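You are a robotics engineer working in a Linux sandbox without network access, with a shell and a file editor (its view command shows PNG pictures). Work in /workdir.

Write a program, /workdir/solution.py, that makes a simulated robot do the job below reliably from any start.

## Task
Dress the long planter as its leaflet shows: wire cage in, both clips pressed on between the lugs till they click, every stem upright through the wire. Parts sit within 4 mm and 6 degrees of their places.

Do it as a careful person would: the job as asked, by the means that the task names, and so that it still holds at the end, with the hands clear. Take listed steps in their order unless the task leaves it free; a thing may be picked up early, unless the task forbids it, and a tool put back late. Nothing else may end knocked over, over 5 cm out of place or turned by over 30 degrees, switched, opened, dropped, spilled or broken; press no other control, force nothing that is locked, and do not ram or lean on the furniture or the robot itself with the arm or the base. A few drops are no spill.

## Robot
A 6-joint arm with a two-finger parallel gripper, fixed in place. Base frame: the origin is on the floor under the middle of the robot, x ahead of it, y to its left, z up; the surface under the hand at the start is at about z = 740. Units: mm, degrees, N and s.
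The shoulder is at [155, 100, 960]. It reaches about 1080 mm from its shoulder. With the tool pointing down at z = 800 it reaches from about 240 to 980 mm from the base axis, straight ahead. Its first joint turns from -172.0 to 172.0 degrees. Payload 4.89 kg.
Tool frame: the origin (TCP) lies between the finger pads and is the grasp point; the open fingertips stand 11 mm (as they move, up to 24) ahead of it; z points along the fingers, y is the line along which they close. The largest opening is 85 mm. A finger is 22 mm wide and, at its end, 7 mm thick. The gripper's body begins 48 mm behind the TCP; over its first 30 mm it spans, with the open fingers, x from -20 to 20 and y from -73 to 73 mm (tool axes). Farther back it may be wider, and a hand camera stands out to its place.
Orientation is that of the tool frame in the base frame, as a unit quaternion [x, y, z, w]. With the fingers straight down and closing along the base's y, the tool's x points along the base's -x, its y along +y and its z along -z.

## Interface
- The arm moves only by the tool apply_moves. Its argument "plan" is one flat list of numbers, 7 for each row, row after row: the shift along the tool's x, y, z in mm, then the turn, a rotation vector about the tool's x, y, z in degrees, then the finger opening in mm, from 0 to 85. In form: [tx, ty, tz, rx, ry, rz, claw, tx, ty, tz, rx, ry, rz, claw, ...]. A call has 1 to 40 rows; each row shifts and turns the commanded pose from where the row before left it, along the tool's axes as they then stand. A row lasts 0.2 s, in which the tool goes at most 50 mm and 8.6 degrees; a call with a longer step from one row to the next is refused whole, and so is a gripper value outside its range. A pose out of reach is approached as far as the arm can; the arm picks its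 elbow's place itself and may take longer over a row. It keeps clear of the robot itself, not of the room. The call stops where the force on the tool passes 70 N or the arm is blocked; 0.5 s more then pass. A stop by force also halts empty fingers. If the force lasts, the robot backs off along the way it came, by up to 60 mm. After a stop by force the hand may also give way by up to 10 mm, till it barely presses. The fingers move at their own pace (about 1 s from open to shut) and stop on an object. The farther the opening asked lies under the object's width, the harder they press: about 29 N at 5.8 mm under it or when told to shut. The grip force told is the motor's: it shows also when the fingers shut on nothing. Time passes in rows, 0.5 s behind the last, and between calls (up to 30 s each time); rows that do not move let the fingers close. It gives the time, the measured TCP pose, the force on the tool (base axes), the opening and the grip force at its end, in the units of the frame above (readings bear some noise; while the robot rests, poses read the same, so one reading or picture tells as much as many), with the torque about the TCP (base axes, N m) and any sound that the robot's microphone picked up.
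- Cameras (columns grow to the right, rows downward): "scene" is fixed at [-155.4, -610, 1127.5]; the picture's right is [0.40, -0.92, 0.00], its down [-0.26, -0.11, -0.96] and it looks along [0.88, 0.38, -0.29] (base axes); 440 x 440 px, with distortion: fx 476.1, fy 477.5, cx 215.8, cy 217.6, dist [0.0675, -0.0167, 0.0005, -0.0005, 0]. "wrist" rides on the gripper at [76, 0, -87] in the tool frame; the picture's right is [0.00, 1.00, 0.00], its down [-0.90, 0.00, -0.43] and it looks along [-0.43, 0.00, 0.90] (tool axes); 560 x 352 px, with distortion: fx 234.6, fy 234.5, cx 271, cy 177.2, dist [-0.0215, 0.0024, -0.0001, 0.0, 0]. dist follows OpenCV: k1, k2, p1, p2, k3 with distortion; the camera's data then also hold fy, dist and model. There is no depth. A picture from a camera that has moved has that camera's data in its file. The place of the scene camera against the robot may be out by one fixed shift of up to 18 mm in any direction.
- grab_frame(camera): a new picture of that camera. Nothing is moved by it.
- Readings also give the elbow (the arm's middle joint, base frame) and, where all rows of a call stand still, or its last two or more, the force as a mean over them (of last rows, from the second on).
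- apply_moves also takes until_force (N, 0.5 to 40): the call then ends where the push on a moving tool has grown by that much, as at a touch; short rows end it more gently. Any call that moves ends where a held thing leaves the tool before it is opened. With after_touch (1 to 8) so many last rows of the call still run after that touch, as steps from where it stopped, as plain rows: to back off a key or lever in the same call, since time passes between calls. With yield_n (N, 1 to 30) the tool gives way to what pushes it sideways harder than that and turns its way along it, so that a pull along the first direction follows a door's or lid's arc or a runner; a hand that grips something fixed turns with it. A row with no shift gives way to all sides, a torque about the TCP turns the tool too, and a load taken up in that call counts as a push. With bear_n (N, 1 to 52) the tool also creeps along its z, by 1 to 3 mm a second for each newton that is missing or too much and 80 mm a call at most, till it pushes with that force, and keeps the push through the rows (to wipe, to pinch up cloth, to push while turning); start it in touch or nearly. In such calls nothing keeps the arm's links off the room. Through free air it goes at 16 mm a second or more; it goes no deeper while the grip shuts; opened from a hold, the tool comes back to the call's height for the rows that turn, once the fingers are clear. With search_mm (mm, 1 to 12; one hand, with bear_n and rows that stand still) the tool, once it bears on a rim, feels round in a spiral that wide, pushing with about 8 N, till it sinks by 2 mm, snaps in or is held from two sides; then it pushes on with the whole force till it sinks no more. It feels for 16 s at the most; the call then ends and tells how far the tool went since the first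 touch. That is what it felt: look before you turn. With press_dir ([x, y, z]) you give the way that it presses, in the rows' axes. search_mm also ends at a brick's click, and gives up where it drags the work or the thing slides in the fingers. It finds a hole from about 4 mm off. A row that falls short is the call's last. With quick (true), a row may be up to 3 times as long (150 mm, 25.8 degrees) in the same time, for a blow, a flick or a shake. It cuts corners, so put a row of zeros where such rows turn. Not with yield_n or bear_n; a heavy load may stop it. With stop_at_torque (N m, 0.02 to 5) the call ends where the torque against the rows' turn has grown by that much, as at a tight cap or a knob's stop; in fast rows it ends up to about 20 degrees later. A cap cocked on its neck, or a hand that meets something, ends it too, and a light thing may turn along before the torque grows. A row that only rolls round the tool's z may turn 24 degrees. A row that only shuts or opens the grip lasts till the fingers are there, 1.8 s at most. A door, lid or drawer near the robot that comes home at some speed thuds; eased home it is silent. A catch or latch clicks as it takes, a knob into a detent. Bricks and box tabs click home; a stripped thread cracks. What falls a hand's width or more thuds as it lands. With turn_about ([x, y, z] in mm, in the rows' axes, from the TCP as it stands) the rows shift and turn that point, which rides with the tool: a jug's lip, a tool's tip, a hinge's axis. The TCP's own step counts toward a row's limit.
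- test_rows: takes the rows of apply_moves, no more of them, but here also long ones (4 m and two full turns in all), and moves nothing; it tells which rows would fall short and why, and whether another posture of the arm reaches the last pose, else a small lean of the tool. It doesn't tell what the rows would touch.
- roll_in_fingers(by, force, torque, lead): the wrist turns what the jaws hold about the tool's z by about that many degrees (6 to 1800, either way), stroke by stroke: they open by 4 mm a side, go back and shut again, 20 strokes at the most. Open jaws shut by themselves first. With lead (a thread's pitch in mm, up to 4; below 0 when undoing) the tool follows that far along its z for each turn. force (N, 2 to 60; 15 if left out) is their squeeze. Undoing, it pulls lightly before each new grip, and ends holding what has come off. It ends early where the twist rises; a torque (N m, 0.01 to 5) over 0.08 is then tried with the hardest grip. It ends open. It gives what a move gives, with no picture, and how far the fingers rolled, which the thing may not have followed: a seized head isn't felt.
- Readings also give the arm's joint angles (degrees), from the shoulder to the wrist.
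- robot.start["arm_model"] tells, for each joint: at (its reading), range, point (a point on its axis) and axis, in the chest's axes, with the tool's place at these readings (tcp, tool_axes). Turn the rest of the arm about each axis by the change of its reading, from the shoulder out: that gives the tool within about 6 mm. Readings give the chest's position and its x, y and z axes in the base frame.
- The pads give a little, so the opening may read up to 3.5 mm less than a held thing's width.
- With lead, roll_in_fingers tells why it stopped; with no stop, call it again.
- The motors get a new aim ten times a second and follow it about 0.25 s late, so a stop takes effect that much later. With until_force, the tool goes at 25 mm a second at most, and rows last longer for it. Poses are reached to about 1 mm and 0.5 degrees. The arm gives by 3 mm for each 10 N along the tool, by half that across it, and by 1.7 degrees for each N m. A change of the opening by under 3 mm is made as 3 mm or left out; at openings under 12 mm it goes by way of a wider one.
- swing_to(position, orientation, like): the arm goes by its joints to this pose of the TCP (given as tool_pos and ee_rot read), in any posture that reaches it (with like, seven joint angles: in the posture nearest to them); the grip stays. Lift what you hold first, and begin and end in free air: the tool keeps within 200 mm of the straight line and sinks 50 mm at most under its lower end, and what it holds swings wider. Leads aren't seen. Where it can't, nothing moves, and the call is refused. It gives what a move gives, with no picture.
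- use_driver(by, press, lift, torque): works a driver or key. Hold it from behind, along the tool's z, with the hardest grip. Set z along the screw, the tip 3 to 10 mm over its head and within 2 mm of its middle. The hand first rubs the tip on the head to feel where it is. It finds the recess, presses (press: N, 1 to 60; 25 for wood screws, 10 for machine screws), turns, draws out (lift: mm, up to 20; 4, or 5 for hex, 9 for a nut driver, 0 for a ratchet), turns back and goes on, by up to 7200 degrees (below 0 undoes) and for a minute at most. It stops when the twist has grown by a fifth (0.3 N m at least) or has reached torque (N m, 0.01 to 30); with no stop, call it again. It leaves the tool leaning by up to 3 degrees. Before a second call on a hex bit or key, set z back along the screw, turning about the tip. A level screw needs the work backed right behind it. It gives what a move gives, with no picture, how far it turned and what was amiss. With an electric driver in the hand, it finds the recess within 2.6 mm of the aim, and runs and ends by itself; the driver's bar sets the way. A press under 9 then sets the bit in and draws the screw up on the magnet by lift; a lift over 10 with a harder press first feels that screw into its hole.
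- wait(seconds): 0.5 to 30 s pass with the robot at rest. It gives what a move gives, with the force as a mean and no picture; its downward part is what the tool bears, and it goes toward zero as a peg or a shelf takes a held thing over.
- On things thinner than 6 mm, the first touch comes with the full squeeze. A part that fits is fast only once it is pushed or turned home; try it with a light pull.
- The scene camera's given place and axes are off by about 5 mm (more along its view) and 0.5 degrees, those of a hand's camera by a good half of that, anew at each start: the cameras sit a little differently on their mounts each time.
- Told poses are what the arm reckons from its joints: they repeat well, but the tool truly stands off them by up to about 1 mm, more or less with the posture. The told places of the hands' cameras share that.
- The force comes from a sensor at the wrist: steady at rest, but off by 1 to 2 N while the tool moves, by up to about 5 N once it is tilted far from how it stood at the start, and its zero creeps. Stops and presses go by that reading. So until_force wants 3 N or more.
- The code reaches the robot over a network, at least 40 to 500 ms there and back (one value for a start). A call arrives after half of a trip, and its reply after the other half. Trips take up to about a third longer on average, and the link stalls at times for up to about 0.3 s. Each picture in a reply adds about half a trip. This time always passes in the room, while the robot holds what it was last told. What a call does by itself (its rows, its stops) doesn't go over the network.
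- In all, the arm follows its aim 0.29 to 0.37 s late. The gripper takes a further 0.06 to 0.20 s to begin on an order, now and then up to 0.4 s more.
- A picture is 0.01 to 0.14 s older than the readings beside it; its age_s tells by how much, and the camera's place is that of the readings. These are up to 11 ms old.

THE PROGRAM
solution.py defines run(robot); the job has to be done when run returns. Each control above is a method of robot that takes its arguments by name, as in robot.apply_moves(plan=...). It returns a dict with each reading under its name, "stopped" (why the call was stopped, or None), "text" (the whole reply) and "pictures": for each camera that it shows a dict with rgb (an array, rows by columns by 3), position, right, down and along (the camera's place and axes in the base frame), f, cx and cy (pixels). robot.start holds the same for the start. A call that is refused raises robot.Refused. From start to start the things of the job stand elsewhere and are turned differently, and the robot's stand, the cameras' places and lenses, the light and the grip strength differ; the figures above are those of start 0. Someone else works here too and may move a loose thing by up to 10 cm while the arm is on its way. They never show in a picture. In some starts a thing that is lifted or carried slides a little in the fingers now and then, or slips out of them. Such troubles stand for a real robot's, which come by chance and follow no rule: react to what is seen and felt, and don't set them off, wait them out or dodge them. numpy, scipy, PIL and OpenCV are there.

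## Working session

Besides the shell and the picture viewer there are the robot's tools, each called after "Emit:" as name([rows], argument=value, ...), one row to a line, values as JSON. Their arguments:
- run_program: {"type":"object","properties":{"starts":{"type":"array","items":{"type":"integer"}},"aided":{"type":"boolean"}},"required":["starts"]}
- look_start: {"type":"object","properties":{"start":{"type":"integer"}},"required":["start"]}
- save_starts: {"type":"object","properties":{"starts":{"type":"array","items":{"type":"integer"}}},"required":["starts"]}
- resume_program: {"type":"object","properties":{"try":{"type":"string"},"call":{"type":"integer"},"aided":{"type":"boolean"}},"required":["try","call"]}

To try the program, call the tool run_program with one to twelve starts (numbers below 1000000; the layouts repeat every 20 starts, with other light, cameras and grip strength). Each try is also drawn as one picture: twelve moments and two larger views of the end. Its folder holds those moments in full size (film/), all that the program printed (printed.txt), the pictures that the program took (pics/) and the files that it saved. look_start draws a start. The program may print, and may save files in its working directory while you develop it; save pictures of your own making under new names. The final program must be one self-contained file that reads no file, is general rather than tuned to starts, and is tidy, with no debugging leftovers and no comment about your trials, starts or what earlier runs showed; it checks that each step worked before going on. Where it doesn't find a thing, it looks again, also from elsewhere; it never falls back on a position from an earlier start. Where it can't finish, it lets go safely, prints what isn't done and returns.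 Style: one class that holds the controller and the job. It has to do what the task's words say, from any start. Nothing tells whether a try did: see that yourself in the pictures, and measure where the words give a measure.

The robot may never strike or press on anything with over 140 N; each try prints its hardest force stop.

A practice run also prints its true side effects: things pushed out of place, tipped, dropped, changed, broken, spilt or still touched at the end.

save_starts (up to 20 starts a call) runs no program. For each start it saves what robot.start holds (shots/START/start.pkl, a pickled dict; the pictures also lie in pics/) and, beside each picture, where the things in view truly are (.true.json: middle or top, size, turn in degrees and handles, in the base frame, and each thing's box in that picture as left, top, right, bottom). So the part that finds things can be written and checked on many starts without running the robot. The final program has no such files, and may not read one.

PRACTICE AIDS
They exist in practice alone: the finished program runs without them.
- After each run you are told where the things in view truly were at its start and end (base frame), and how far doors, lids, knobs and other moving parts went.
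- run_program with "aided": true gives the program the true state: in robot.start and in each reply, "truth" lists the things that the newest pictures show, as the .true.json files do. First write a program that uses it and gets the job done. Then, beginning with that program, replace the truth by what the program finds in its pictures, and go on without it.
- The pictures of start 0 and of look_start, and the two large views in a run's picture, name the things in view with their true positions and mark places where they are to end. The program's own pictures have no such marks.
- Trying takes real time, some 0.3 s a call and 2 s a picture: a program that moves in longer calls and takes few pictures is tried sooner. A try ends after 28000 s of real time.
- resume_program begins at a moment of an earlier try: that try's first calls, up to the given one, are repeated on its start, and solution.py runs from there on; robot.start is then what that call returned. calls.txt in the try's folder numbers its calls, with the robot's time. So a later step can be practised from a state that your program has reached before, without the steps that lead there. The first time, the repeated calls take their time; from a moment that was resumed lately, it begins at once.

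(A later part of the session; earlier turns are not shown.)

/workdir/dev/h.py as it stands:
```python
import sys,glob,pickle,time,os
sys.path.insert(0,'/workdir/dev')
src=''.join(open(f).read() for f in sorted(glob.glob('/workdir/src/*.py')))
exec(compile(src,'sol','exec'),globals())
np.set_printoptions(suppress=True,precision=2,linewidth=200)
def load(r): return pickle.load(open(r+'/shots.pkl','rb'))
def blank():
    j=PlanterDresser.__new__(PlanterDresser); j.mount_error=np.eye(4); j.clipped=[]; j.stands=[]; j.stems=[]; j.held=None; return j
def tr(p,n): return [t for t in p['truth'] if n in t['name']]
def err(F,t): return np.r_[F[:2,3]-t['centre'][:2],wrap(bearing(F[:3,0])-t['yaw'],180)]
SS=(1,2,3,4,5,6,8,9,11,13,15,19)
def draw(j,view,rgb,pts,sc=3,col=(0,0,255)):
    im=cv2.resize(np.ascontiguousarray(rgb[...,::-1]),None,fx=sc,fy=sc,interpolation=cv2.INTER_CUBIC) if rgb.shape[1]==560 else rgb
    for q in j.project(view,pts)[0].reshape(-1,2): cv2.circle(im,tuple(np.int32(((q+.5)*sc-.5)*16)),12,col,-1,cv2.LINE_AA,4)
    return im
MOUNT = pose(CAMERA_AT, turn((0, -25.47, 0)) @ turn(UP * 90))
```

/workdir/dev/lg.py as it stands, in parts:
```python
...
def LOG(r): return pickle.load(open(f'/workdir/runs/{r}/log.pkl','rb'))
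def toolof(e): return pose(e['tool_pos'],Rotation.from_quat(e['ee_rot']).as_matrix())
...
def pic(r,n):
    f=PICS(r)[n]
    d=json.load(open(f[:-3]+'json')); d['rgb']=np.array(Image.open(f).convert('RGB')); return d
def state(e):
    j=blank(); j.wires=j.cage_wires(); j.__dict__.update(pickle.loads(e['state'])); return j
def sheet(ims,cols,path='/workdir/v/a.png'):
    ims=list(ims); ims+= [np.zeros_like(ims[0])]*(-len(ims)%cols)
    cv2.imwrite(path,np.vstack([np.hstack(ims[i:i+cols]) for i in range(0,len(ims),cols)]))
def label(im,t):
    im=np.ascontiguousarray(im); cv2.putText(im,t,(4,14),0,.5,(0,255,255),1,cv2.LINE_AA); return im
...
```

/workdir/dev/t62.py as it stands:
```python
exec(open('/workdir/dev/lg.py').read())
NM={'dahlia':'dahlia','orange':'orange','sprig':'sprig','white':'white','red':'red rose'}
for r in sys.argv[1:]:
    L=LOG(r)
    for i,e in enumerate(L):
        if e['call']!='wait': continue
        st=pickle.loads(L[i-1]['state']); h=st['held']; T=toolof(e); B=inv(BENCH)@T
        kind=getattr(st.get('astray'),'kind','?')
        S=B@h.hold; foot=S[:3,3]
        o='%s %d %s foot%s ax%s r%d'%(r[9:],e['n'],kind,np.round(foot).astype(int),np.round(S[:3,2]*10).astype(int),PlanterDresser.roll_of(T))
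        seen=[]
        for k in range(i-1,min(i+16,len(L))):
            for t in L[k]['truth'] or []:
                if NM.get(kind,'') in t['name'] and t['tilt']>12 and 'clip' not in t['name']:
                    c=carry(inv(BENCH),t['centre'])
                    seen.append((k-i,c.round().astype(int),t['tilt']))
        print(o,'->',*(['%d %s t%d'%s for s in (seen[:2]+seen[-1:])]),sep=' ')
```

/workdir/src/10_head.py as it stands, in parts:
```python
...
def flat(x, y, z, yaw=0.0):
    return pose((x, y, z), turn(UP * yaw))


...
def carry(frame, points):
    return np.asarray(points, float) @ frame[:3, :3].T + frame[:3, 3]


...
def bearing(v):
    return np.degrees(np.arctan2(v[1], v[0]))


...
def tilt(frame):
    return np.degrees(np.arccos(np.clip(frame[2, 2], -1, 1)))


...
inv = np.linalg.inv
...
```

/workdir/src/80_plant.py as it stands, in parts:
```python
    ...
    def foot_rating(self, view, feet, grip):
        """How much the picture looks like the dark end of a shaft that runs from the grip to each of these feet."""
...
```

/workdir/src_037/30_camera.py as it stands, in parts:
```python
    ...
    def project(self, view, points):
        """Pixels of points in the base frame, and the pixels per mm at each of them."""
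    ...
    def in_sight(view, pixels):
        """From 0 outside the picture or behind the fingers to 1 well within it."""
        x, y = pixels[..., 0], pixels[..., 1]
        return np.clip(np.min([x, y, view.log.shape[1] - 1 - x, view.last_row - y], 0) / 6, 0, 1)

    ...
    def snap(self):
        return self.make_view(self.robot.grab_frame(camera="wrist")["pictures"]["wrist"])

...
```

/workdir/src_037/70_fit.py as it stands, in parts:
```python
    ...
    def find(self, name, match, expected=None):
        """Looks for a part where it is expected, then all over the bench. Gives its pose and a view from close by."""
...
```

Emit:
run_program(starts=[0,1,2,5,6,7,8,13,15,19], aided=true)

```text
start 0: the program ran to its end; ended at 1511 s after 450 calls; force stops 0; side effects: fp dahlia0 on the floor; fp orange0 on the floor; picture: runs/038_start0/film.png
truly, at the start (base frame, mm): long planter middle [653.0, -328.0, 783.0], turned -149.0 degrees; wire cage middle [509.0, -208.0, 790.0], turned -135.0 degrees; tall pink dahlia middle [722.0, -39.0, 845.0], turned -136.0 degrees; tall orange ranunculus middle [767.0, -86.0, 833.0], turned -136.0 degrees; tall orange ranunculus middle [429.0, -480.0, 833.0], turned -137.0 degrees; tall green sprig middle [814.0, -135.0, 845.0], turned -136.0 degrees; tall green sprig middle [476.0, -530.0, 845.0], turned -137.0 degrees; short white ranunculus middle [785.0, -189.0, 819.0], turned -136.0 degrees; short white ranunculus middle [533.0, -502.0, 819.0], turned -137.0 degrees; short white ranunculus middle [744.0, -148.0, 819.0], turned -136.0 degrees; short white ranunculus middle [493.0, -459.0, 819.0], turned -137.0 degrees; short red rose middle [704.0, -105.0, 813.0], turned -136.0 degrees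; short red rose middle [453.0, -417.0, 813.0], turned -137.0 degrees; short red rose middle [663.0, -64.0, 813.0], turned -136.0 degrees; short red rose middle [414.0, -375.0, 813.0], turned -137.0 degrees; rim clip middle [626.0, -17.0, 756.0], turned -42.0 degrees
truly, at the end (base frame, mm): long planter middle [653.0, -328.0, 783.0], turned -149.0 degrees; wire cage middle [654.0, -328.0, 796.0], turned -149.0 degrees; tall orange ranunculus middle [429.0, -480.0, 833.0], turned -137.0 degrees; tall green sprig middle [815.0, -134.0, 845.0], turned -136.0 degrees; tall green sprig middle [476.0, -530.0, 845.0], turned -137.0 degrees; short white ranunculus middle [785.0, -189.0, 819.0], turned -136.0 degrees; short white ranunculus middle [533.0, -502.0, 819.0], turned -137.0 degrees; short white ranunculus middle [745.0, -147.0, 819.0], turned -136.0 degrees; short white ranunculus middle [493.0, -459.0, 819.0], turned -137.0 degrees; short red rose middle [704.0, -105.0, 813.0], turned -136.0 degrees; short red rose middle [453.0, -417.0, 813.0], turned -137.0 degrees; short red rose middle [663.0, -64.0, 813.0], turned -136.0 degrees; short red rose middle [414.0, -375.0, 813.0], turned -137.0 degrees; rim clip middle [563.0, -381.0, 831.0], turned -150.0 degrees; rim clip middle [744.0, -274.0, 831.0], turned 30.0 degrees; stem stand middle [452.0, -456.0, 763.0], turned -137.0 degrees
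 906.] t13 line 0.07 [687. 148. 821.] t21 line 0.07 [662. 170. 826.] t25 line 0.06 [736. 170. 789.] t29 line 0.06 [649. 161. 808.] t33 line 0.06 [673. 213. 850.] t25 line 0.05 [719. 250. 807.] t29 CAP 450 calls 1510.5 cpu 491 real 2277

start 1: the program ran to its end; ended at 1433 s after 450 calls; force stops 0; side effects: fp dahlia0 on the floor; fp orange0 on the floor; picture: runs/038_start1/film.png
truly, at the start (base frame, mm): long planter middle [635.0, -335.0, 783.0], turned -127.0 degrees; wire cage middle [516.0, -211.0, 790.0], turned -126.0 degrees; tall pink dahlia middle [726.0, -76.0, 845.0], turned -138.0 degrees; tall orange ranunculus middle [769.0, -124.0, 833.0], turned -138.0 degrees; tall orange ranunculus middle [439.0, -499.0, 833.0], turned -140.0 degrees; tall green sprig middle [814.0, -174.0, 845.0], turned -138.0 degrees; tall green sprig middle [482.0, -551.0, 845.0], turned -140.0 degrees; short white ranunculus middle [783.0, -228.0, 819.0], turned -138.0 degrees; short white ranunculus middle [541.0, -527.0, 819.0], turned -140.0 degrees; short white ranunculus middle [744.0, -185.0, 819.0], turned -138.0 degrees; short white ranunculus middle [504.0, -482.0, 819.0], turned -140.0 degrees; short red rose middle [706.0, -141.0, 813.0], turned -138.0 degrees; short red rose middle [467.0, -437.0, 813.0], turned -140.0 degrees; short red rose middle [667.0, -98.0, 813.0], turned -138.0 degrees; short red rose middle [429.0, -393.0, 813.0], turned -140.0 degrees; rim clip middle [646.0, -34.0, 756.0], turned -32.0 degrees
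truly, at the end (base frame, mm): long planter middle [635.0, -335.0, 783.0], turned -127.0 degrees; wire cage middle [636.0, -335.0, 796.0], turned -127.0 degrees; tall pink dahlia middle [385.0, 441.0, 14.0], turned -26.0 degrees; tall orange ranunculus middle [291.0, 98.0, 10.0], turned 28.0 degrees; tall orange ranunculus middle [513.0, -230.0, 751.0], turned 147.0 degrees; tall green sprig middle [814.0, -174.0, 845.0], turned -138.0 degrees; tall green sprig middle [482.0, -551.0, 845.0], turned -140.0 degrees; short white ranunculus middle [783.0, -228.0, 819.0], turned -138.0 degrees; short white ranunculus middle [541.0, -527.0, 819.0], turned -140.0 degrees; short white ranunculus middle [745.0, -184.0, 819.0], turned -138.0 degrees; short white ranunculus middle [504.0, -482.0, 819.0], turned -140.0 degrees; short red rose middle [705.0, -142.0, 813.0], turned -138.0 degrees; short red rose middle [466.0, -437.0, 813.0], turned -140.0 degrees; short red rose middle [666.0, -99.0, 813.0], turned -138.0 degrees; short red rose middle [429.0, -393.0, 813.0], turned -140.0 degrees; rim clip middle [572.0, -419.0, 831.0], turned -127.0 degrees
CAP 450 calls 1432.9 cpu 469 real 2225

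start 2: the program ran to its end; ended at 1365 s after 450 calls; force stops 0; side effects: fp dahlia0 on the floor; fp orange0 on the floor; picture: runs/038_start2/film.png
truly, at the start (base frame, mm): long planter middle [652.0, -310.0, 783.0], turned -135.0 degrees; wire cage middle [522.0, -217.0, 790.0], turned -145.0 degrees; tall pink dahlia middle [781.0, -99.0, 845.0], turned -136.0 degrees; tall orange ranunculus middle [826.0, -144.0, 833.0], turned -136.0 degrees; tall orange ranunculus middle [503.0, -539.0, 833.0], turned -122.0 degrees; tall green sprig middle [874.0, -193.0, 845.0], turned -136.0 degrees; tall green sprig middle [560.0, -576.0, 845.0], turned -122.0 degrees; short white ranunculus middle [845.0, -248.0, 819.0], turned -136.0 degrees; short white ranunculus middle [608.0, -534.0, 819.0], turned -122.0 degrees; short white ranunculus middle [804.0, -207.0, 819.0], turned -135.0 degrees; short white ranunculus middle [559.0, -503.0, 819.0], turned -122.0 degrees; short red rose middle [763.0, -165.0, 813.0], turned -136.0 degrees; short red rose middle [510.0, -472.0, 813.0], turned -122.0 degrees; short red rose middle [723.0, -124.0, 813.0], turned -135.0 degrees; short red rose middle [461.0, -441.0, 813.0], turned -122.0 degrees; rim clip middle [638.0, -18.0, 756.0], turned -43.0 degrees
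truly, at the end (base frame, mm): long planter middle [652.0, -310.0, 783.0], turned -135.0 degrees; wire cage middle [653.0, -309.0, 796.0], turned -135.0 degrees; tall pink dahlia middle [543.0, 69.0, 13.0], turned -66.0 degrees; tall orange ranunculus middle [512.0, -230.0, 751.0], turned 123.0 degrees; tall green sprig middle [874.0, -193.0, 845.0], turned -135.0 degrees; tall green sprig middle [560.0, -576.0, 845.0], turned -122.0 degrees; short white ranunculus middle [845.0, -248.0, 819.0], turned -135.0 degrees; short white ranunculus middle [608.0, -534.0, 819.0], turned -122.0 degrees; short white ranunculus middle [804.0, -207.0, 819.0], turned -135.0 degrees; short white ranunculus middle [559.0, -503.0, 819.0], turned -122.0 degrees; short red rose middle [763.0, -165.0, 813.0], turned -135.0 degrees; short red rose middle [510.0, -472.0, 813.0], turned -122.0 degrees; short red rose middle [722.0, -124.0, 813.0], turned -135.0 degrees; short red rose middle [461.0, -441.0, 813.0], turned -122.0 degrees; rim clip middle [578.0, -384.0, 831.0], turned -135.0 degrees; rim clip middle [726.0, -235.0, 831.0], turned 45.0 degrees
CAP 450 calls 1365.1 cpu 433 real 2130

start 5: the program ran to its end; ended at 1391 s after 450 calls; force stops 0; side effects: fp dahlia0 on the floor; fp orange0 on the floor; picture: runs/038_start5/film.png
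truly, at the start (base frame, mm): long planter middle [614.0, -308.0, 783.0], turned -137.0 degrees; wire cage middle [518.0, -206.0, 790.0], turned -135.0 degrees; tall pink dahlia middle [724.0, -76.0, 845.0], turned -134.0 degrees; tall orange ranunculus middle [770.0, -121.0, 833.0], turned -134.0 degrees; tall orange ranunculus middle [435.0, -486.0, 833.0], turned -143.0 degrees; tall green sprig middle [819.0, -169.0, 845.0], turned -134.0 degrees; tall green sprig middle [476.0, -541.0, 845.0], turned -143.0 degrees; short white ranunculus middle [792.0, -224.0, 819.0], turned -134.0 degrees; short white ranunculus middle [536.0, -519.0, 819.0], turned -143.0 degrees; short white ranunculus middle [750.0, -184.0, 819.0], turned -134.0 degrees; short white ranunculus middle [501.0, -473.0, 819.0], turned -143.0 degrees; short red rose middle [708.0, -143.0, 813.0], turned -134.0 degrees; short red rose middle [466.0, -426.0, 813.0], turned -143.0 degrees; short red rose middle [666.0, -103.0, 813.0], turned -134.0 degrees; short red rose middle [431.0, -380.0, 813.0], turned -143.0 degrees; rim clip middle [646.0, -18.0, 756.0], turned -38.0 degrees
truly, at the end (base frame, mm): long planter middle [614.0, -308.0, 783.0], turned -137.0 degrees; wire cage middle [614.0, -307.0, 796.0], turned -137.0 degrees; tall orange ranunculus middle [435.0, -486.0, 833.0], turned -143.0 degrees; tall green sprig middle [820.0, -170.0, 845.0], turned -135.0 degrees; tall green sprig middle [476.0, -541.0, 845.0], turned -143.0 degrees; short white ranunculus middle [794.0, -223.0, 819.0], turned -134.0 degrees; short white ranunculus middle [536.0, -519.0, 819.0], turned -143.0 degrees; short white ranunculus middle [751.0, -184.0, 819.0], turned -135.0 degrees; short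 white ranunculus middle [501.0, -473.0, 819.0], turned -143.0 degrees; short red rose middle [710.0, -143.0, 813.0], turned -135.0 degrees; short red rose middle [466.0, -426.0, 813.0], turned -143.0 degrees; short red rose middle [670.0, -101.0, 813.0], turned -135.0 degrees; short red rose middle [431.0, -380.0, 813.0], turned -143.0 degrees; rim clip middle [537.0, -379.0, 831.0], turned -137.0 degrees; rim clip middle [691.0, -237.0, 831.0], turned 43.0 degrees; stem stand middle [460.0, -465.0, 763.0], turned -143.0 degrees
o (45, 126) room 15 CAP 450 calls 1390.9 cpu 514 real 2240

start 6: the program ran to its end; ended at 1542 s after 450 calls; force stops 0; side effects: none; picture: runs/038_start6/film.png
truly, at the start (base frame, mm): long planter middle [651.0, -316.0, 783.0], turned -128.0 degrees; wire cage middle [511.0, -190.0, 790.0], turned -133.0 degrees; tall pink dahlia middle [739.0, -49.0, 845.0], turned -135.0 degrees; tall orange ranunculus middle [785.0, -94.0, 833.0], turned -135.0 degrees; tall orange ranunculus middle [452.0, -493.0, 833.0], turned -145.0 degrees; tall green sprig middle [833.0, -142.0, 845.0], turned -135.0 degrees; tall green sprig middle [490.0, -549.0, 845.0], turned -146.0 degrees; short white ranunculus middle [805.0, -197.0, 819.0], turned -135.0 degrees; short white ranunculus middle [551.0, -530.0, 819.0], turned -145.0 degrees; short white ranunculus middle [764.0, -156.0, 819.0], turned -135.0 degrees; short white ranunculus middle [518.0, -482.0, 819.0], turned -145.0 degrees; short red rose middle [722.0, -115.0, 813.0], turned -135.0 degrees; short red rose middle [485.0, -434.0, 813.0], turned -145.0 degrees; short red rose middle [681.0, -75.0, 813.0], turned -135.0 degrees; short red rose middle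 [452.0, -386.0, 813.0], turned -145.0 degrees; rim clip middle [655.0, -29.0, 756.0], turned -42.0 degrees
truly, at the end (base frame, mm): long planter middle [651.0, -316.0, 783.0], turned -128.0 degrees; wire cage middle [651.0, -316.0, 796.0], turned -129.0 degrees; tall pink dahlia middle [646.0, -311.0, 845.0], turned -131.0 degrees; tall orange ranunculus middle [590.0, -381.0, 833.0], turned 133.0 degrees; tall orange ranunculus middle [452.0, -493.0, 833.0], turned -145.0 degrees; tall green sprig middle [395.0, -185.0, 739.0], turned 172.0 degrees; tall green sprig middle [515.0, -303.0, 749.0], turned 115.0 degrees; short white ranunculus middle [805.0, -197.0, 819.0], turned -135.0 degrees; short white ranunculus middle [551.0, -530.0, 819.0], turned -145.0 degrees; short white ranunculus middle [764.0, -157.0, 819.0], turned -135.0 degrees; short white ranunculus middle [518.0, -482.0, 819.0], turned -145.0 degrees; short red rose middle [722.0, -115.0, 813.0], turned -135.0 degrees; short red rose middle [485.0, -434.0, 813.0], turned -145.0 degrees; short red rose middle [681.0, -75.0, 813.0], turned -135.0 degrees; short red rose middle [452.0, -387.0, 813.0], turned -146.0 degrees; rim clip middle [586.0, -399.0, 831.0], turned -128.0 degrees
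DROP sprig at 19/28 [505. 208. 805.] CAP 450 calls 1541.3 cpu 320 real 1894

start 7: the program ran to its end; ended at 1527 s after 450 calls; force stops 0; side effects: fp dahlia0 on the floor; fp orange0 on the floor; picture: runs/038_start7/film.png
truly, at the start (base frame, mm): long planter middle [650.0, -312.0, 783.0], turned -135.0 degrees; wire cage middle [522.0, -207.0, 790.0], turned -134.0 degrees; tall pink dahlia middle [744.0, -56.0, 845.0], turned -139.0 degrees; tall orange ranunculus middle [786.0, -104.0, 833.0], turned -139.0 degrees; tall orange ranunculus middle [476.0, -496.0, 833.0], turned -141.0 degrees; tall green sprig middle [830.0, -156.0, 845.0], turned -139.0 degrees; tall green sprig middle [518.0, -549.0, 845.0], turned -141.0 degrees; short white ranunculus middle [797.0, -209.0, 819.0], turned -139.0 degrees; short white ranunculus middle [577.0, -526.0, 819.0], turned -141.0 degrees; short white ranunculus middle [760.0, -165.0, 819.0], turned -139.0 degrees; short white ranunculus middle [541.0, -480.0, 819.0], turned -141.0 degrees; short red rose middle [722.0, -121.0, 813.0], turned -139.0 degrees; short red rose middle [505.0, -435.0, 813.0], turned -141.0 degrees; short red rose middle [684.0, -77.0, 813.0], turned -139.0 degrees; short red rose middle [468.0, -390.0, 813.0], turned -141.0 degrees; rim clip middle [640.0, 0.0, 756.0], turned -52.0 degrees
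truly, at the end (base frame, mm): long planter middle [650.0, -312.0, 783.0], turned -135.0 degrees; wire cage middle [651.0, -311.0, 796.0], turned -135.0 degrees; tall orange ranunculus middle [511.0, -222.0, 751.0], turned 135.0 degrees; tall green sprig middle [830.0, -156.0, 845.0], turned -139.0 degrees; tall green sprig middle [518.0, -549.0, 845.0], turned -141.0 degrees; short white ranunculus middle [797.0, -209.0, 819.0], turned -139.0 degrees; short white ranunculus middle [577.0, -526.0, 819.0], turned -141.0 degrees; short white ranunculus middle [760.0, -165.0, 819.0], turned -139.0 degrees; short white ranunculus middle [541.0, -480.0, 819.0], turned -141.0 degrees; short red rose middle [722.0, -121.0, 813.0], turned -139.0 degrees; short red rose middle [505.0, -435.0, 813.0], turned -141.0 degrees; short red rose middle [684.0, -77.0, 813.0], turned -139.0 degrees; short red rose middle [468.0, -390.0, 813.0], turned -141.0 degrees; rim clip middle [575.0, -386.0, 831.0], turned -136.0 degrees; rim clip middle [725.0, -238.0, 831.0], turned 45.0 degrees; stem stand middle [764.0, -121.0, 763.0], turned -139.0 degrees
CAP 450 calls 1526.5 cpu 516 real 2298

start 8: the program ran to its end; ended at 1592 s after 450 calls; force stops 0; side effects: fp sprig0 is still touched; picture: runs/038_start8/film.png
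truly, at the start (base frame, mm): long planter middle [628.0, -322.0, 783.0], turned -125.0 degrees; wire cage middle [527.0, -202.0, 790.0], turned -133.0 degrees; tall pink dahlia middle [738.0, -46.0, 845.0], turned -142.0 degrees; tall orange ranunculus middle [778.0, -96.0, 833.0], turned -142.0 degrees; tall orange ranunculus middle [419.0, -496.0, 833.0], turned -138.0 degrees; tall green sprig middle [820.0, -150.0, 845.0], turned -142.0 degrees; tall green sprig middle [465.0, -547.0, 845.0], turned -138.0 degrees; short white ranunculus middle [785.0, -201.0, 819.0], turned -142.0 degrees; short white ranunculus middle [523.0, -520.0, 819.0], turned -138.0 degrees; short white ranunculus middle [749.0, -155.0, 819.0], turned -142.0 degrees; short white ranunculus middle [483.0, -477.0, 819.0], turned -138.0 degrees; short red rose middle [713.0, -110.0, 813.0], turned -142.0 degrees; short red rose middle [444.0, -434.0, 813.0], turned -138.0 degrees; short red rose middle [677.0, -64.0, 813.0], turned -142.0 degrees; short red rose middle [405.0, -391.0, 813.0], turned -138.0 degrees; rim clip middle [650.0, -23.0, 756.0], turned -42.0 degrees
truly, at the end (base frame, mm): long planter middle [628.0, -322.0, 783.0], turned -125.0 degrees; wire cage middle [628.0, -322.0, 796.0], turned -125.0 degrees; tall pink dahlia middle [435.0, -141.0, 820.0], turned 36.0 degrees; tall orange ranunculus middle [598.0, -356.0, 833.0], turned -76.0 degrees; tall orange ranunculus middle [495.0, -197.0, 750.0], turned -44.0 degrees; tall green sprig middle [514.0, -228.0, 769.0], turned 147.0 degrees; tall green sprig middle [465.0, -547.0, 845.0], turned -138.0 degrees; short white ranunculus middle [785.0, -201.0, 819.0], turned -142.0 degrees; short white ranunculus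 middle [523.0, -520.0, 819.0], turned -138.0 degrees; short white ranunculus middle [483.0, -477.0, 819.0], turned -138.0 degrees; short red rose middle [444.0, -429.0, 813.0], turned -138.0 degrees; short red rose middle [405.0, -391.0, 813.0], turned -138.0 degrees; rim clip middle [568.0, -408.0, 831.0], turned -125.0 degrees; rim clip middle [688.0, -236.0, 831.0], turned 55.0 degrees; stem stand middle [755.0, -111.0, 763.0], turned -142.0 degrees; stem stand middle [442.0, -473.0, 763.0], turned -138.0 degrees
CAP 450 calls 1591.9 cpu 328 real 1929

start 13: the program ran to its end; ended at 1483 s after 450 calls; force stops 0; side effects: none; picture: runs/038_start13/film.png
truly, at the start (base frame, mm): long planter middle [612.0, -322.0, 783.0], turned -134.0 degrees; wire cage middle [505.0, -199.0, 790.0], turned -138.0 degrees; tall pink dahlia middle [752.0, -101.0, 845.0], turned -140.0 degrees; tall orange ranunculus middle [793.0, -150.0, 833.0], turned -140.0 degrees; tall orange ranunculus middle [411.0, -470.0, 833.0], turned -136.0 degrees; tall green sprig middle [836.0, -202.0, 845.0], turned -140.0 degrees; tall green sprig middle [458.0, -518.0, 845.0], turned -136.0 degrees; short white ranunculus middle [803.0, -255.0, 819.0], turned -140.0 degrees; short white ranunculus middle [515.0, -489.0, 819.0], turned -136.0 degrees; short white ranunculus middle [766.0, -210.0, 819.0], turned -140.0 degrees; short white ranunculus middle [475.0, -448.0, 819.0], turned -136.0 degrees; short red rose middle [729.0, -165.0, 813.0], turned -140.0 degrees; short red rose middle [434.0, -406.0, 813.0], turned -136.0 degrees; short red rose middle [691.0, -121.0, 813.0], turned -140.0 degrees; short red rose middle [393.0, -364.0, 813.0],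 turned -136.0 degrees; rim clip middle [659.0, -44.0, 756.0], turned -40.0 degrees
truly, at the end (base frame, mm): long planter middle [612.0, -322.0, 783.0], turned -134.0 degrees; wire cage middle [613.0, -322.0, 796.0], turned -134.0 degrees; tall pink dahlia middle [484.0, -195.0, 754.0], turned 138.0 degrees; tall orange ranunculus middle [577.0, -350.0, 833.0], turned -87.0 degrees; tall orange ranunculus middle [501.0, -213.0, 752.0], turned 122.0 degrees; tall green sprig middle [836.0, -202.0, 845.0], turned -140.0 degrees; tall green sprig middle [458.0, -518.0, 845.0], turned -136.0 degrees; short white ranunculus middle [803.0, -255.0, 819.0], turned -140.0 degrees; short white ranunculus middle [515.0, -489.0, 819.0], turned -136.0 degrees; short white ranunculus middle [766.0, -210.0, 819.0], turned -140.0 degrees; short white ranunculus middle [475.0, -448.0, 819.0], turned -136.0 degrees; short red rose middle [729.0, -165.0, 813.0], turned -140.0 degrees; short red rose middle [434.0, -406.0, 813.0], turned -136.0 degrees; short red rose middle [691.0, -121.0, 813.0], turned -140.0 degrees; short red rose middle [393.0, -364.0, 813.0], turned -136.0 degrees; rim clip middle [539.0, -398.0, 831.0], turned -134.0 degrees
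CAP 450 calls 1482.6 cpu 379 real 2062

start 15: the program ran to its end; ended at 1489 s after 450 calls; force stops 0; side effects: fp orange0 on the floor; picture: runs/038_start15/film.png
truly, at the start (base frame, mm): long planter middle [624.0, -302.0, 783.0], turned -130.0 degrees; wire cage middle [518.0, -194.0, 790.0], turned -138.0 degrees; tall pink dahlia middle [734.0, -69.0, 845.0], turned -129.0 degrees; tall orange ranunculus middle [784.0, -109.0, 833.0], turned -129.0 degrees; tall orange ranunculus middle [429.0, -489.0, 833.0], turned -130.0 degrees; tall green sprig middle [837.0, -152.0, 845.0], turned -129.0 degrees; tall green sprig middle [481.0, -533.0, 845.0], turned -130.0 degrees; short white ranunculus middle [814.0, -210.0, 819.0], turned -129.0 degrees; short white ranunculus middle [535.0, -499.0, 819.0], turned -130.0 degrees; short white ranunculus middle [769.0, -173.0, 819.0], turned -129.0 degrees; short white ranunculus middle [490.0, -461.0, 819.0], turned -130.0 degrees; short red rose middle [724.0, -136.0, 813.0], turned -129.0 degrees; short red rose middle [446.0, -424.0, 813.0], turned -130.0 degrees; short red rose middle [679.0, -100.0, 813.0], turned -129.0 degrees; short red rose middle [401.0, -387.0, 813.0], turned -130.0 degrees; rim clip middle [655.0, -17.0, 756.0], turned -52.0 degrees
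truly, at the end (base frame, mm): long planter middle [624.0, -302.0, 783.0], turned -130.0 degrees; wire cage middle [624.0, -301.0, 796.0], turned -130.0 degrees; tall pink dahlia middle [619.0, -296.0, 845.0], turned -127.0 degrees; tall orange ranunculus middle [592.0, -332.0, 833.0], turned -13.0 degrees; tall green sprig middle [837.0, -152.0, 845.0], turned -129.0 degrees; tall green sprig middle [481.0, -533.0, 845.0], turned -130.0 degrees; short white ranunculus middle [814.0, -210.0, 819.0], turned -129.0 degrees; short white ranunculus middle [535.0, -499.0, 819.0], turned -130.0 degrees; short white ranunculus middle [769.0, -173.0, 819.0], turned -129.0 degrees; short white ranunculus middle [490.0, -461.0, 819.0], turned -130.0 degrees; short red rose middle [724.0, -136.0, 813.0], turned -129.0 degrees; short red rose middle [446.0, -424.0, 813.0], turned -130.0 degrees; short red rose middle [679.0, -100.0, 813.0], turned -129.0 degrees; short red rose middle [401.0, -387.0, 813.0], turned -130.0 degrees; rim clip middle [557.0, -383.0, 831.0], turned -130.0 degrees; rim clip middle [691.0, -221.0, 831.0], turned 50.0 degrees
line 0.06 [581. 350. 860.] t18 line 0.05 [656. 364. 823.] t90 CAP 450 calls 1488.6 cpu 437 real 2123

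start 19: the program ran to its end; ended at 1424 s after 450 calls; force stops 0; side effects: none; picture: runs/038_start19/film.png
truly, at the start (base frame, mm): long planter middle [618.0, -306.0, 783.0], turned -131.0 degrees; wire cage middle [500.0, -194.0, 790.0], turned -135.0 degrees; tall pink dahlia middle [760.0, -104.0, 845.0], turned -136.0 degrees; tall orange ranunculus middle [804.0, -150.0, 833.0], turned -136.0 degrees; tall orange ranunculus middle [401.0, -467.0, 833.0], turned -132.0 degrees; tall green sprig middle [852.0, -200.0, 845.0], turned -136.0 degrees; tall green sprig middle [452.0, -512.0, 845.0], turned -132.0 degrees; short white ranunculus middle [822.0, -254.0, 819.0], turned -136.0 degrees; short white ranunculus middle [506.0, -479.0, 819.0], turned -131.0 degrees; short white ranunculus middle [782.0, -212.0, 819.0], turned -136.0 degrees; short white ranunculus middle [463.0, -441.0, 819.0], turned -131.0 degrees; short red rose middle [742.0, -170.0, 813.0], turned -136.0 degrees; short red rose middle [419.0, -402.0, 813.0], turned -131.0 degrees; short red rose middle [701.0, -128.0, 813.0], turned -136.0 degrees; short red rose middle [375.0, -363.0, 813.0], turned -132.0 degrees; rim clip middle [685.0, -56.0, 756.0], turned -61.0 degrees
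truly, at the end (base frame, mm): long planter middle [618.0, -307.0, 783.0], turned -131.0 degrees; wire cage middle [619.0, -306.0, 796.0], turned -131.0 degrees; tall pink dahlia middle [426.0, -204.0, 754.0], turned -81.0 degrees; tall orange ranunculus middle [494.0, -205.0, 750.0], turned -45.0 degrees; tall orange ranunculus middle [401.0, -467.0, 833.0], turned -132.0 degrees; tall green sprig middle [852.0, -200.0, 845.0], turned -136.0 degrees; tall green sprig middle [452.0, -512.0, 845.0], turned -132.0 degrees; short white ranunculus middle [822.0, -254.0, 819.0], turned -136.0 degrees; short white ranunculus middle [506.0, -479.0, 819.0], turned -131.0 degrees; short white ranunculus middle [782.0, -212.0, 819.0], turned -136.0 degrees; short white ranunculus middle [463.0, -441.0, 819.0], turned -131.0 degrees; short red rose middle [742.0, -170.0, 813.0], turned -136.0 degrees; short red rose middle [419.0, -402.0, 813.0], turned -131.0 degrees; short red rose middle [701.0, -128.0, 813.0], turned -136.0 degrees; rim clip middle [549.0, -386.0, 831.0], turned -131.0 degrees; rim clip middle [687.0, -227.0, 831.0], turned 49.0 degrees
o (55, 130) room 9 CAP 450 calls 1424.4 cpu 338 real 1903
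```

```bash
cd /workdir && cat > dev/t64.py <<'E'
import re,sys
for r in sys.argv[2:]:
    t=open(f'/workdir/runs/{r}/out.txt').read()
    t=re.sub(r'line [0-9.]+ \[[^]]*\] t\d+ ','',t); t=t[t.find('d (45'):]
    t=re.sub(r'stray 0\.0\d [^\n]*\n','.',t); t=re.sub(r'stray [0-9.]+ 0.00 [^\n]*\n','.',t); t=re.sub(r'the \w+ stem at [-0-9., ]+: ','!',t); t=t.replace('the arm was stopped: ','')
    t=re.sub(r'\[0\.\d\d [0-9.]+ 0\.\d\d\] ','',t)
    print('==',r); print(' | '.join(x[:110] for x in t.split('\n'))[:int(sys.argv[1])])
E
python3 dev/t64.py 1300 038_start0 038_start2 038_start19 038_start6; python3 dev/t62.py $(cd runs; ls -d 038_*) | cut -c1-140
```

```text
== 038_start0
d (45, 130) room 21 !the stem is not in the fingers | stray 0.37 0.18 [511. 279. 742.] [ -3. -99.  12.] | stray 0.38 0.38 [512. 279. 742.] [ -3. -99.  12.] | d (45, 130) room 8 !the stem is not in the fingers | stray 0.37 0.37 [511. 285. 743.] [ -2. -99.  12.] | d (45, 130) room 9  | DROP dahlia at 6/7 [516. 273. 769.] !forced drop | .........stems sworwroswrwr | .......o (45, 126) room 21 !the stem is not in the fingers | stray 0.34 0.94 [507. 282. 743.] [  7. -99.   9.] | o (65, 138) room 8 !the stem is not in the fingers | stray 0.33 0.96 [515. 283. 743.] [  -3. -100.    9.] | o (55, 130) room 7  | DROP orange at 6/7 [515. 274. 769.] !forced drop | .CAP | 
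== 038_start2
d (45, 130) room 21  | DROP dahlia at 17/25 [490. 349. 782.] !forced drop | .....stems rswwrorsroww | ....o (45, 126) room 21 !the stem is not in the fingers | stray 0.44 0.93 [534. 286. 743.] [ -9. -99.   9.] | o (45, 126) room 7  | DROP orange at 3/7 [531. 278. 781.] !forced drop | .......o (45, 126) room 10 !the stem is not in the fingers | stray 0.45 0.93 [536. 285. 743.] [-11. -99.   9.] | o (45, 126) room 7 !the stem is not in the fingers | stray 0.44 0.94 [543. 286. 742.] [-20. -98.   9.] | o (55, 130) room 7 !the stem is not in the fingers | CAP | 
== 038_start19
d (45, 130) room 20 !the stem is not in the fingers | stray 0.35 0.85 [496. 285. 743.] [  1. -99.  11.] | d (55, 138) room 10  | DROP dahlia at 3/7 [499. 278. 781.] !forced drop | stray 0.39 0.88 [483. 327. 743.] [  7. -99.  11.] | d (45, 130) room 11 gap 0.0 | !the fingers missed the stem | .stray 0.40 0.84 [490. 417. 743.] [ 15. -98.  11.] | d (55, 138) room 12 !the stem is not in the fingers | stray 0.34 0.82 [496. 287. 743.] [ -2. -99.  12.] | d (55, 138) room 12 !the stem is not in the fingers | stray 0.36 0.85 [495. 289. 743.] [ -3. -99.  12.] | d (55, 138) room 11 !the stem is not in the fingers | o (45, 126) room 21  | DROP orange at 24/25 [479. 270. 769.] !forced drop | stray 0.35 0.96 [454. 333. 743.] [ 69. -71.   9.] | o (65, 138) room 4 !the stem is not in the fingers | stray 0.34 0.96 [487. 294. 743.] [ 13. -99.  10.] | o (55, 130) room 10 !the stem is not in the fingers | ..stray 0.37 0.96 [512. 394. 743.] [ 34. -94.   9.] | o (65, 138) room 3 !the stem is not in the fingers | .stray 0.43 0.99 [496. 291. 743.] [ 51. -85.   9.] | o (65, 138) room 3 slid 19.7 gauge 1.6 [40.8 -1.5] room 78 0/0 find planter 0.82 0.7 | !the stem is not in the fingers | stray 0.35 0.96 [493. 274. 743.]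 [  5. -99.   9.] | o (65, 138) room 8  | DROP orange at 5/8 [499. 279. 770.] !forced dr
== 038_start6
d (45, 130) room 20 slid 3.1 gauge 2.1 [ 4.  -1.5] room 19 0/0 [1.4 0.7 1.2] => d 2 [2.2 0.4] 4.5 -109 True | o (45, 126) room 20  | DROP orange at 12/25 [506. 388. 829.] !forced drop | stray 0.44 0.94 [465. 385. 743.] [ 31. -95.   8.] | o (55, 130) room 7 !the stem is not in the fingers | stray 0.42 0.96 [499. 300. 743.] [   4. -100.    8.] | o (55, 130) room 7 !the stem is not in the fingers | stray 0.41 0.99 [499. 298. 744.] [   3. -100.    8.] | o (55, 130) room 7  | DROP orange at 5/7 [504. 288. 769.] !forced drop | .stray 0.49 0.90 [497. 303. 743.] [ 70. -71.  10.] | o (65, 138) room 3 !the stem is not in the fingers | stray 0.46 0.93 [500. 296. 743.] [  1. -99.  10.] | o (45, 126) room 9 !the stem is not in the fingers | stray 0.46 0.93 [500. 298. 744.] [  2. -99.  10.] | o (45, 126) room 9  | DROP orange at 6/7 [504. 289. 769.] !forced drop | stray 0.51 0.84 [485. 342. 743.] [ 20. -97.   9.] | o (45, 126) room 8 !the stem is not in the fingers | stray 0.47 0.91 [498. 300. 743.] [   3. -100.    9.] | o (45, 126) room 8  | DROP orange at 5/7 [505. 289. 770.] !forced drop | stray 0.48 0.97 [485. 343. 743.] [ 14. -99.   9.] | o (45, 126) room 7 !the stem is not in the fingers | stray 0.45 0.96 [494. 299. 743.] [  5. -99.   9.] | o (45, 126) room 7 !the stem is not in the fing
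0 158 dahlia foot[516 273 769] ax[ 2 -8  5] r-75 -> -1 [441 237 746] t88 0 [956 -83  14] t83 15 [956 -83  14] t83
0 428 orange foot[515 274 769] ax[ 2 -8  5] r-75 -> -1 [253 321  53] t64 0 [173 443  10] t84 15 [173 443  10] t84
1 96 dahlia foot[505 375 855] ax[ 5 -4  8] r-36 -> -1 [356 191 409] t89 0 [-39 585  14] t83 15 [-40 584  14] t83
1 348 orange foot[524 276 769] ax[ 2 -8  5] r-74 -> -1 [192 254  18] t82 0 [136 275  10] t84 15 [136 275  10] t84
13 96 dahlia foot[490 357 783] ax[ 5 -6  6] r-50 -> -1 [549 291 754] t83 0 [558 288 754] t83 15 [558 288 754] t83
13 344 orange foot[487 269 769] ax[ 5 -7  5] r-55 -> -1 [520 250 753] t87 0 [520 250 753] t87 15 [520 250 753] t87
13 379 orange foot[486 269 769] ax[ 5 -7  5] r-55 -> -1 [486 190 761] t90 0 [486 190 761] t90 15 [486 190 761] t90
15 122 orange foot[509 389 874] ax[ 5 -4  8] r-36 -> -1 [526 387 793] t53 0 [526 387 793] t53 15 [526 387 793] t53
15 194 orange foot[514 292 770] ax[ 2 -8  5] r-75 -> -1 [258 107  70] t76 0 [292  90  83] t164 15 [292  90  83] t164
19 123 dahlia foot[498 279 781] ax[ 2 -8  5] r-75 -> -1 [491 231 754] t83 0 [490 231 754] t83 15 [505 320 754] t83
19 236 orange foot[479 270 770] ax[ 5 -7  5] r-55 -> -1 [513 272 750] t85 0 [513 272 750] t85 15 [513 272 750] t85
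19 397 orange foot[499 279 770] ax[ 2 -8  5] r-75 -> -1 [454 178 755] t88 0 [454 178 755] t88 15 [454 178 755] t88
2 108 dahlia foot[491 349 782] ax[ 5 -7  5] r-55 -> -1 [392 260 438] t78 0 [335 433  13] t84 15 [335 433  13] t84
2 301 orange foot[531 278 781] ax[ 2 -8  5] r-75 -> -1 [332 147 563] t127 0 [748 470   9] t85 15 [748 470   9] t85
5 98 dahlia foot[461 353 782] ax[ 5 -7  5] r-55 -> -1 [425 317 658] t27 0 [334 650  14] t83 15 [334 668  14] t83
5 347 orange foot[522 283 769] ax[ 2 -8  5] r-74 -> -1 [402 194 704] t177 0 [546 287  10] t85 15 [546 287  10] t85
6 132 orange foot[507 388 828] ax[ 5 -4  7] r-40 -> -1 [492 303 749] t85 0 [492 303 749] t85 15 [492 303 749] t85
6 204 orange foot[504 288 768] ax[ 2 -8  5] r-74 -> -1 [559 240 750] t84 0 [559 240 750] t84 15 [559 240 750] t84
6 284 orange foot[504 289 769] ax[ 2 -8  5] r-75 -> -1 [502 259 750] t84 0 [502 259 750] t84 15 [502 259 751] t84
6 325 orange foot[505 289 770] ax[ 2 -8  5] r-75 -> -1 [498 256 750] t85 0 [498 256 750] t85 15 [498 256 751] t85
6 401 sprig foot[483 279 770] ax[ 5 -7  5] r-55 -> -1 [410 148 739] t77 0 [410 148 739] t77 15 [410 148 739] t77
7 116 dahlia foot[503 388 791] ax[ 5 -4  8] r-36 -> -1 [405 237 506] t48 0 [134 541  14] t83 15 [134 541  14] t83
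7 343 orange foot[524 284 768] ax[ 2 -8  5] r-75 -> -1 [508 308  40] t95 0 [594 293   9] t85 15 [594 293   9] t85
8 259 orange foot[550  79 843] ax[ 4 -4  8] r-38 -> -1 [515  63 761] t89 0 [484  64 750] t85 15 [484  64 750] t85
8 308 orange foot[525 291 769] ax[ 2 -8  5] r-74 -> -1 [541 245 750] t85 0 [541 245 750] t85 15 [541 245 750] t85
8 413 orange foot[525 291 781] ax[ 2 -8  5] r-75 -> -1 [489 211 750] t84 0 [489 211 750] t84 15 [489 211 750] t84
```

```bash
cd /workdir && cat > dev/t65.py <<'E'
exec(open('/workdir/dev/lg.py').read())
items=[];res=[]
for r in sys.argv[1:]:
    L=LOG(r)
    for i,e in enumerate(L):
        if e['where'].startswith('snap<set_stem'):
            j=state(e); j.gap=5
            j.robot=SimpleNamespace(grab_frame=lambda camera: {'pictures':{'wrist':pic(r,e['n'])}})
            view=j.snap()
            stem, grip = j.tool @ j.held.hold, carry(j.tool, j.held.grip)
            level = flat(*stem[:3, 3], bearing(stem[:3, 0]))
            if j.in_sight(view, j.project(view, carry(level, (6, 0, 0)))[0]) < 1: continue
            offsets = np.dstack([*np.mgrid[-25:25.1:0.25, -4:4.1:0.25], np.zeros((201, 33))])
            R=j.foot_rating(view, carry(level, offsets), grip)
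            o=offsets[np.unravel_index(R.argmax(), R.shape)]
            res.append((*o[:2],R.max())); items.append((r,e['n'],j.project(view,stem[:3,3])[0],o,R.max(),j.astray.kind))
a=np.array(res); print(len(a),np.median(a,0)); good=(np.abs(a[:,0]-np.median(a[:,0]))<2.5); print(good.mean(),a[good].std(0),np.percentile(a[good,2],[5,50]))
print([(k[5][0],k[3][:2].tolist(),round(k[4],1)) for k,g in zip(items,good) if not g][:30])
ims=[]
for k in [k for k,g in zip(items,good) if not g][:12]+[k for k,g in zip(items,good) if g][::7][:12]:
    im=pic(k[0],k[1])['rgb'][...,::-1]; x,y=k[2]; im=cv2.getRectSubPix(np.ascontiguousarray(im),(60,80),(float(x),float(y)+10)); im=cv2.resize(im,None,fx=3,fy=3,interpolation=cv2.INTER_CUBIC)
    cv2.line(im,(0,90),(20,90),(0,0,255)); ims.append(label(im,'%s %.1f %.1f'%(k[5][0],k[3][0],k[4])))
sheet(ims,8)
E
sed -n 1,50p src/30_camera.py; python3 dev/t65.py 037_start11 037_start9 037_start56 037_start50 037_start43 037_start4 024_start22 024_start31 024_start32 024_start33 2>&1 | tail -5
```

```text
    # ------------------------------------------------------------------ pictures

    def make_view(self, picture):
        """A wrist picture with its camera's told pose; rows that the fingers may hide are left out."""
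        left, _, right = np.linalg.svd(np.array([picture["right"], picture["down"], picture["along"]]).T)
        return SimpleNamespace(
            log=np.log(picture["rgb"].astype(np.float32) + 12), told=pose(picture["position"], left @ right),
            focal=np.array([picture["f"], picture["fy"]]), centre=np.array([picture["cx"], picture["cy"]]),
            dist=picture["dist"], last_row=picture["cy"] + 0.13 * picture["fy"], layers={})

    def camera(self, view):
        return view.told @ self.mount_error

    def project(self, view, points):
        """Pixels of points in the base frame, and the pixels per mm at each of them."""
        local = carry(inv(self.camera(view)), points)
        depth = np.maximum(local[..., 2:], 1.0)
        xy = np.clip(local[..., :2] / depth, -2, 2)
        r2 = (xy ** 2).sum(-1, keepdims=True)
        pixels = xy * (1 + view.dist[0] * r2 + view.dist[1] * r2 ** 2) * view.focal + view.centre
        return pixels, view.focal[0] / depth

    @staticmethod
    def in_sight(view, pixels):
        """From 0 outside the picture or behind the fingers to 1 well within it."""
        x, y = pixels[..., 0], pixels[..., 1]
        return np.clip(np.min([x, y, view.log.shape[1] - 1 - x, view.last_row - y], 0) / 6, 0, 1)

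    def seen_mean(self, view, points, values, weights=1.0):
        """The mean of the values at those points that are in sight. It shrinks if they are few."""
        weights = weights * self.in_sight(view, self.project(view, points)[0])
        return (values * weights).sum(-1) / np.maximum(weights.sum(-1), 0.3 * weights.shape[-1])

    @staticmethod
    def sample(view, layer, blur, pixels):
        if (layer, blur) not in view.layers:
            smooth = cv2.GaussianBlur(LAYERS[layer](*np.moveaxis(view.log, 2, 0)), (0, 0), blur)
            view.layers[layer, blur] = cv2.resize(smooth, None, fx=3, fy=3, interpolation=cv2.INTER_CUBIC)
        index = np.moveaxis(pixels[..., ::-1], -1, 0) * 3 + 1
        return ndimage.map_coordinates(view.layers[layer, blur], index, order=1, mode="nearest")

    def across(self, view, layer, blur, points, tangents, reach):
        """A layer's values on lines and `reach` pixels to their left and right, as seen from above."""
        pixels = self.project(view, points)[0]
        way = self.project(view, points + tangents)[0] - pixels
        side = way[..., ::-1] * (1, -1) / (np.linalg.norm(way, axis=-1, keepdims=True) + 1e-9) * reach
        return self.sample(view, layer, blur, np.stack([pixels + side, pixels, pixels - side]))

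    @staticmethod
    def climb(score, steps, rounds=30):
Traceback (most recent call last):
  File "/workdir/dev/t65.py", line 16, in <module>
    res.append((*o[:2],R.max())); items.append((r,e['n'],j.project(view,stem[:3,3])[0],o,R.max(),j.astray.kind))
                                                                                                 ^^^^^^^^
AttributeError: 'PlanterDresser' object has no attribute 'astray'
```

```bash
cd /workdir && python3 dev/t65.py $(cd runs; ls -d 037_* 031_* ) 038_start6 038_start15 2>&1 | tail -5
```

```text
53 [-0.75 -0.25  0.64]
0.32075471698113206 [0.88 1.39 0.24] [0.54 1.02]
[('o', [5.25, -1.75], np.float32(1.0)), ('o', [13.25, 3.25], np.float32(0.4)), ('w', [17.0, 3.25], np.float32(0.6)), ('w', [17.5, -3.0], np.float32(0.6)), ('w', [14.0, 4.0], np.float32(0.6)), ('o', [-20.5, -4.0], np.float32(0.9)), ('s', [-19.0, -0.75], np.float32(0.6)), ('o', [10.0, 0.25], np.float32(0.5)), ('o', [-4.25, -3.0], np.float32(0.6)), ('s', [-25.0, -3.75], np.float32(0.5)), ('w', [19.0, -2.0], np.float32(0.8)), ('d', [-23.5, -1.0], np.float32(0.4)), ('o', [5.75, -2.25], np.float32(0.9)), ('o', [19.75, 0.0], np.float32(0.4)), ('o', [-24.75, 0.0], np.float32(0.6)), ('s', [8.0, 3.25], np.float32(0.7)), ('w', [21.75, 1.0], np.float32(0.7)), ('w', [17.5, 0.25], np.float32(0.7)), ('o', [6.25, -1.25], np.float32(0.8)), ('o', [-25.0, -0.25], np.float32(0.5)), ('s', [19.25, -3.0], np.float32(0.5)), ('s', [-23.25, 1.5], np.float32(0.8)), ('w', [13.25, 2.0], np.float32(0.5)), ('w', [6.25, 4.0], np.float32(0.6)), ('o', [-14.75, 4.0], np.float32(0.4)), ('s', [-25.0, 0.5], np.float32(0.6)), ('o', [23.5, 0.5], np.float32(0.4)), ('s', [10.75, -1.25], np.float32(1.1)), ('d', [-25.0, 0.75], np.float32(0.7)), ('o', [22.0, 0.75], np.float32(0.3))]
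```

View /workdir/v/a.png

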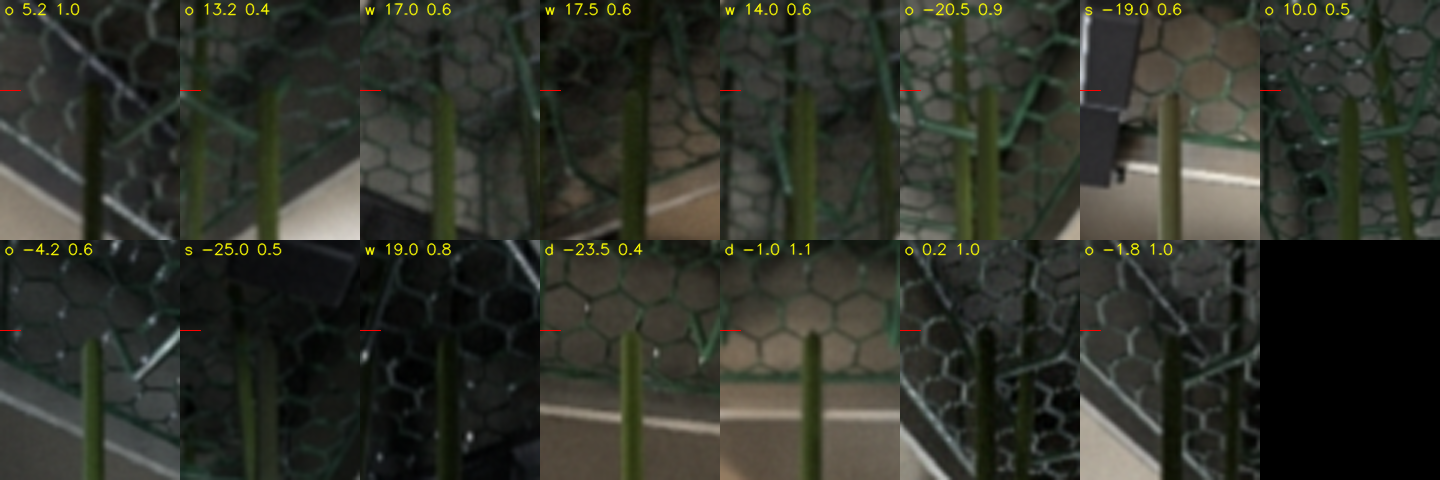

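```bash
cd /workdir && cat > dev/t66.py <<'E'
exec(open('/workdir/dev/lg.py').read())
res=[]
for r in sys.argv[1:]:
    L=LOG(r)
    for i,e in enumerate(L[:-3]):
        if e['where'].startswith('take_stem<') and L[i-1]['where'].startswith('grip<take') and 'reset' not in e['where']:
            h0=pickle.loads(e['state'])['held']
            k=next((k for k in range(i,min(i+12,len(L))) if L[k]['where'].startswith('snap<set_stem')),None)
            if k is None or h0 is None or any(L[m]['stopped'] and 'held' in L[m]['stopped'] for m in range(i,k)): continue
            h1=pickle.loads(L[k]['state'])['held']
            H0,H1=getattr(h0,'hold',h0),getattr(h1,'hold',h1)
            if tilt(toolof(L[i-1])@H0)>9: continue
            d=(inv(H0)@H1)[:3,3]
            res.append((*d,H0[1,3],H1[1,3],np.degrees(H0[1,2])))
a=np.array(res); g=np.abs(a[:,:3]).max(1)<4; print(len(a),g.sum()); print('dx dy dz y0 y1 lat'); print(a[g].mean(0)); print(a[g].std(0)); print(np.percentile(np.hypot(a[g,0]-a[g,0].mean(),a[g,1]),[50,90,99])); print(a[~g])
print(np.corrcoef(a[g,3],a[g,4])[0,1])
E
python3 dev/t66.py $(cd runs; for r in 024_* 025_*; do [ -f $r/log.pkl ] && echo $r; done) 2>&1 | tail -20;  python3 dev/t66.py $(cd runs; ls -d 037_*) 2>&1 | tail -8; grep -n "def cage_in_place" -A16 src/*.py
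```

```text
Traceback (most recent call last):
  File "/workdir/dev/t66.py", line 15, in <module>
    a=np.array(res); g=np.abs(a[:,:3]).max(1)<4; print(len(a),g.sum()); print('dx dy dz y0 y1 lat'); print(a[g].mean(0)); print(a[g].std(0)); print(np.percentile(np.hypot(a[g,0]-a[g,0].mean(),a[g,1]),[50,90,99])); print(a[~g])
                              ~^^^^^^
IndexError: too many indices for array: array is 1-dimensional, but 2 were indexed
Traceback (most recent call last):
  File "/workdir/dev/t66.py", line 15, in <module>
    a=np.array(res); g=np.abs(a[:,:3]).max(1)<4; print(len(a),g.sum()); print('dx dy dz y0 y1 lat'); print(a[g].mean(0)); print(a[g].std(0)); print(np.percentile(np.hypot(a[g,0]-a[g,0].mean(),a[g,1]),[50,90,99])); print(a[~g])
                              ~^^^^^^
IndexError: too many indices for array: array is 1-dimensional, but 2 were indexed
src/70_fit.py:44:    def cage_in_place(self, views):
src/70_fit.py-45-        """Whether the pictures show the cage where it was in the planter. Refines its pose."""
src/70_fit.py-46-        cage, score = self.fit_flat(self.cage_match, views, self.cage)
src/70_fit.py-47-        there = score > 0.12 and distance(cage, self.cage) < 3 and self.planter_match(views, self.planter, 1.2) > 0.25
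src/70_fit.py-48-        print("[%.2f %.1f %.2f]" % (score, distance(cage, self.cage), self.planter_match(views, self.planter, 1.2)), end=" ")  # debug
src/70_fit.py-49-        if there:
src/70_fit.py-50-            shift = inv(self.cage) @ cage
src/70_fit.py-51-            self.cage = self.cage @ flat(*shift[:3, 3] * 0.6, bearing(shift[:3, 0]) * 0.6)
src/70_fit.py-52-        return there
src/70_fit.py-53-
src/70_fit.py-54-    def pick_up(self, name, frame, tool, width, match=None):
src/70_fit.py-55-        """Takes a part with the tool at this pose. With `match`, a last look has to show it still there."""
src/70_fit.py-56-        self.opening = width + 18
src/70_fit.py-57-        self.travel(shifted(tool, UP * 80))
src/70_fit.py-58-        if match and match([self.snap()], frame, 1.2) < OUTLINES[name].sure:
src/70_fit.py-59-            raise RuntimeError(f"the {name} has moved")
src/70_fit.py-60-        if self.feel([tool], 20, 6):
```

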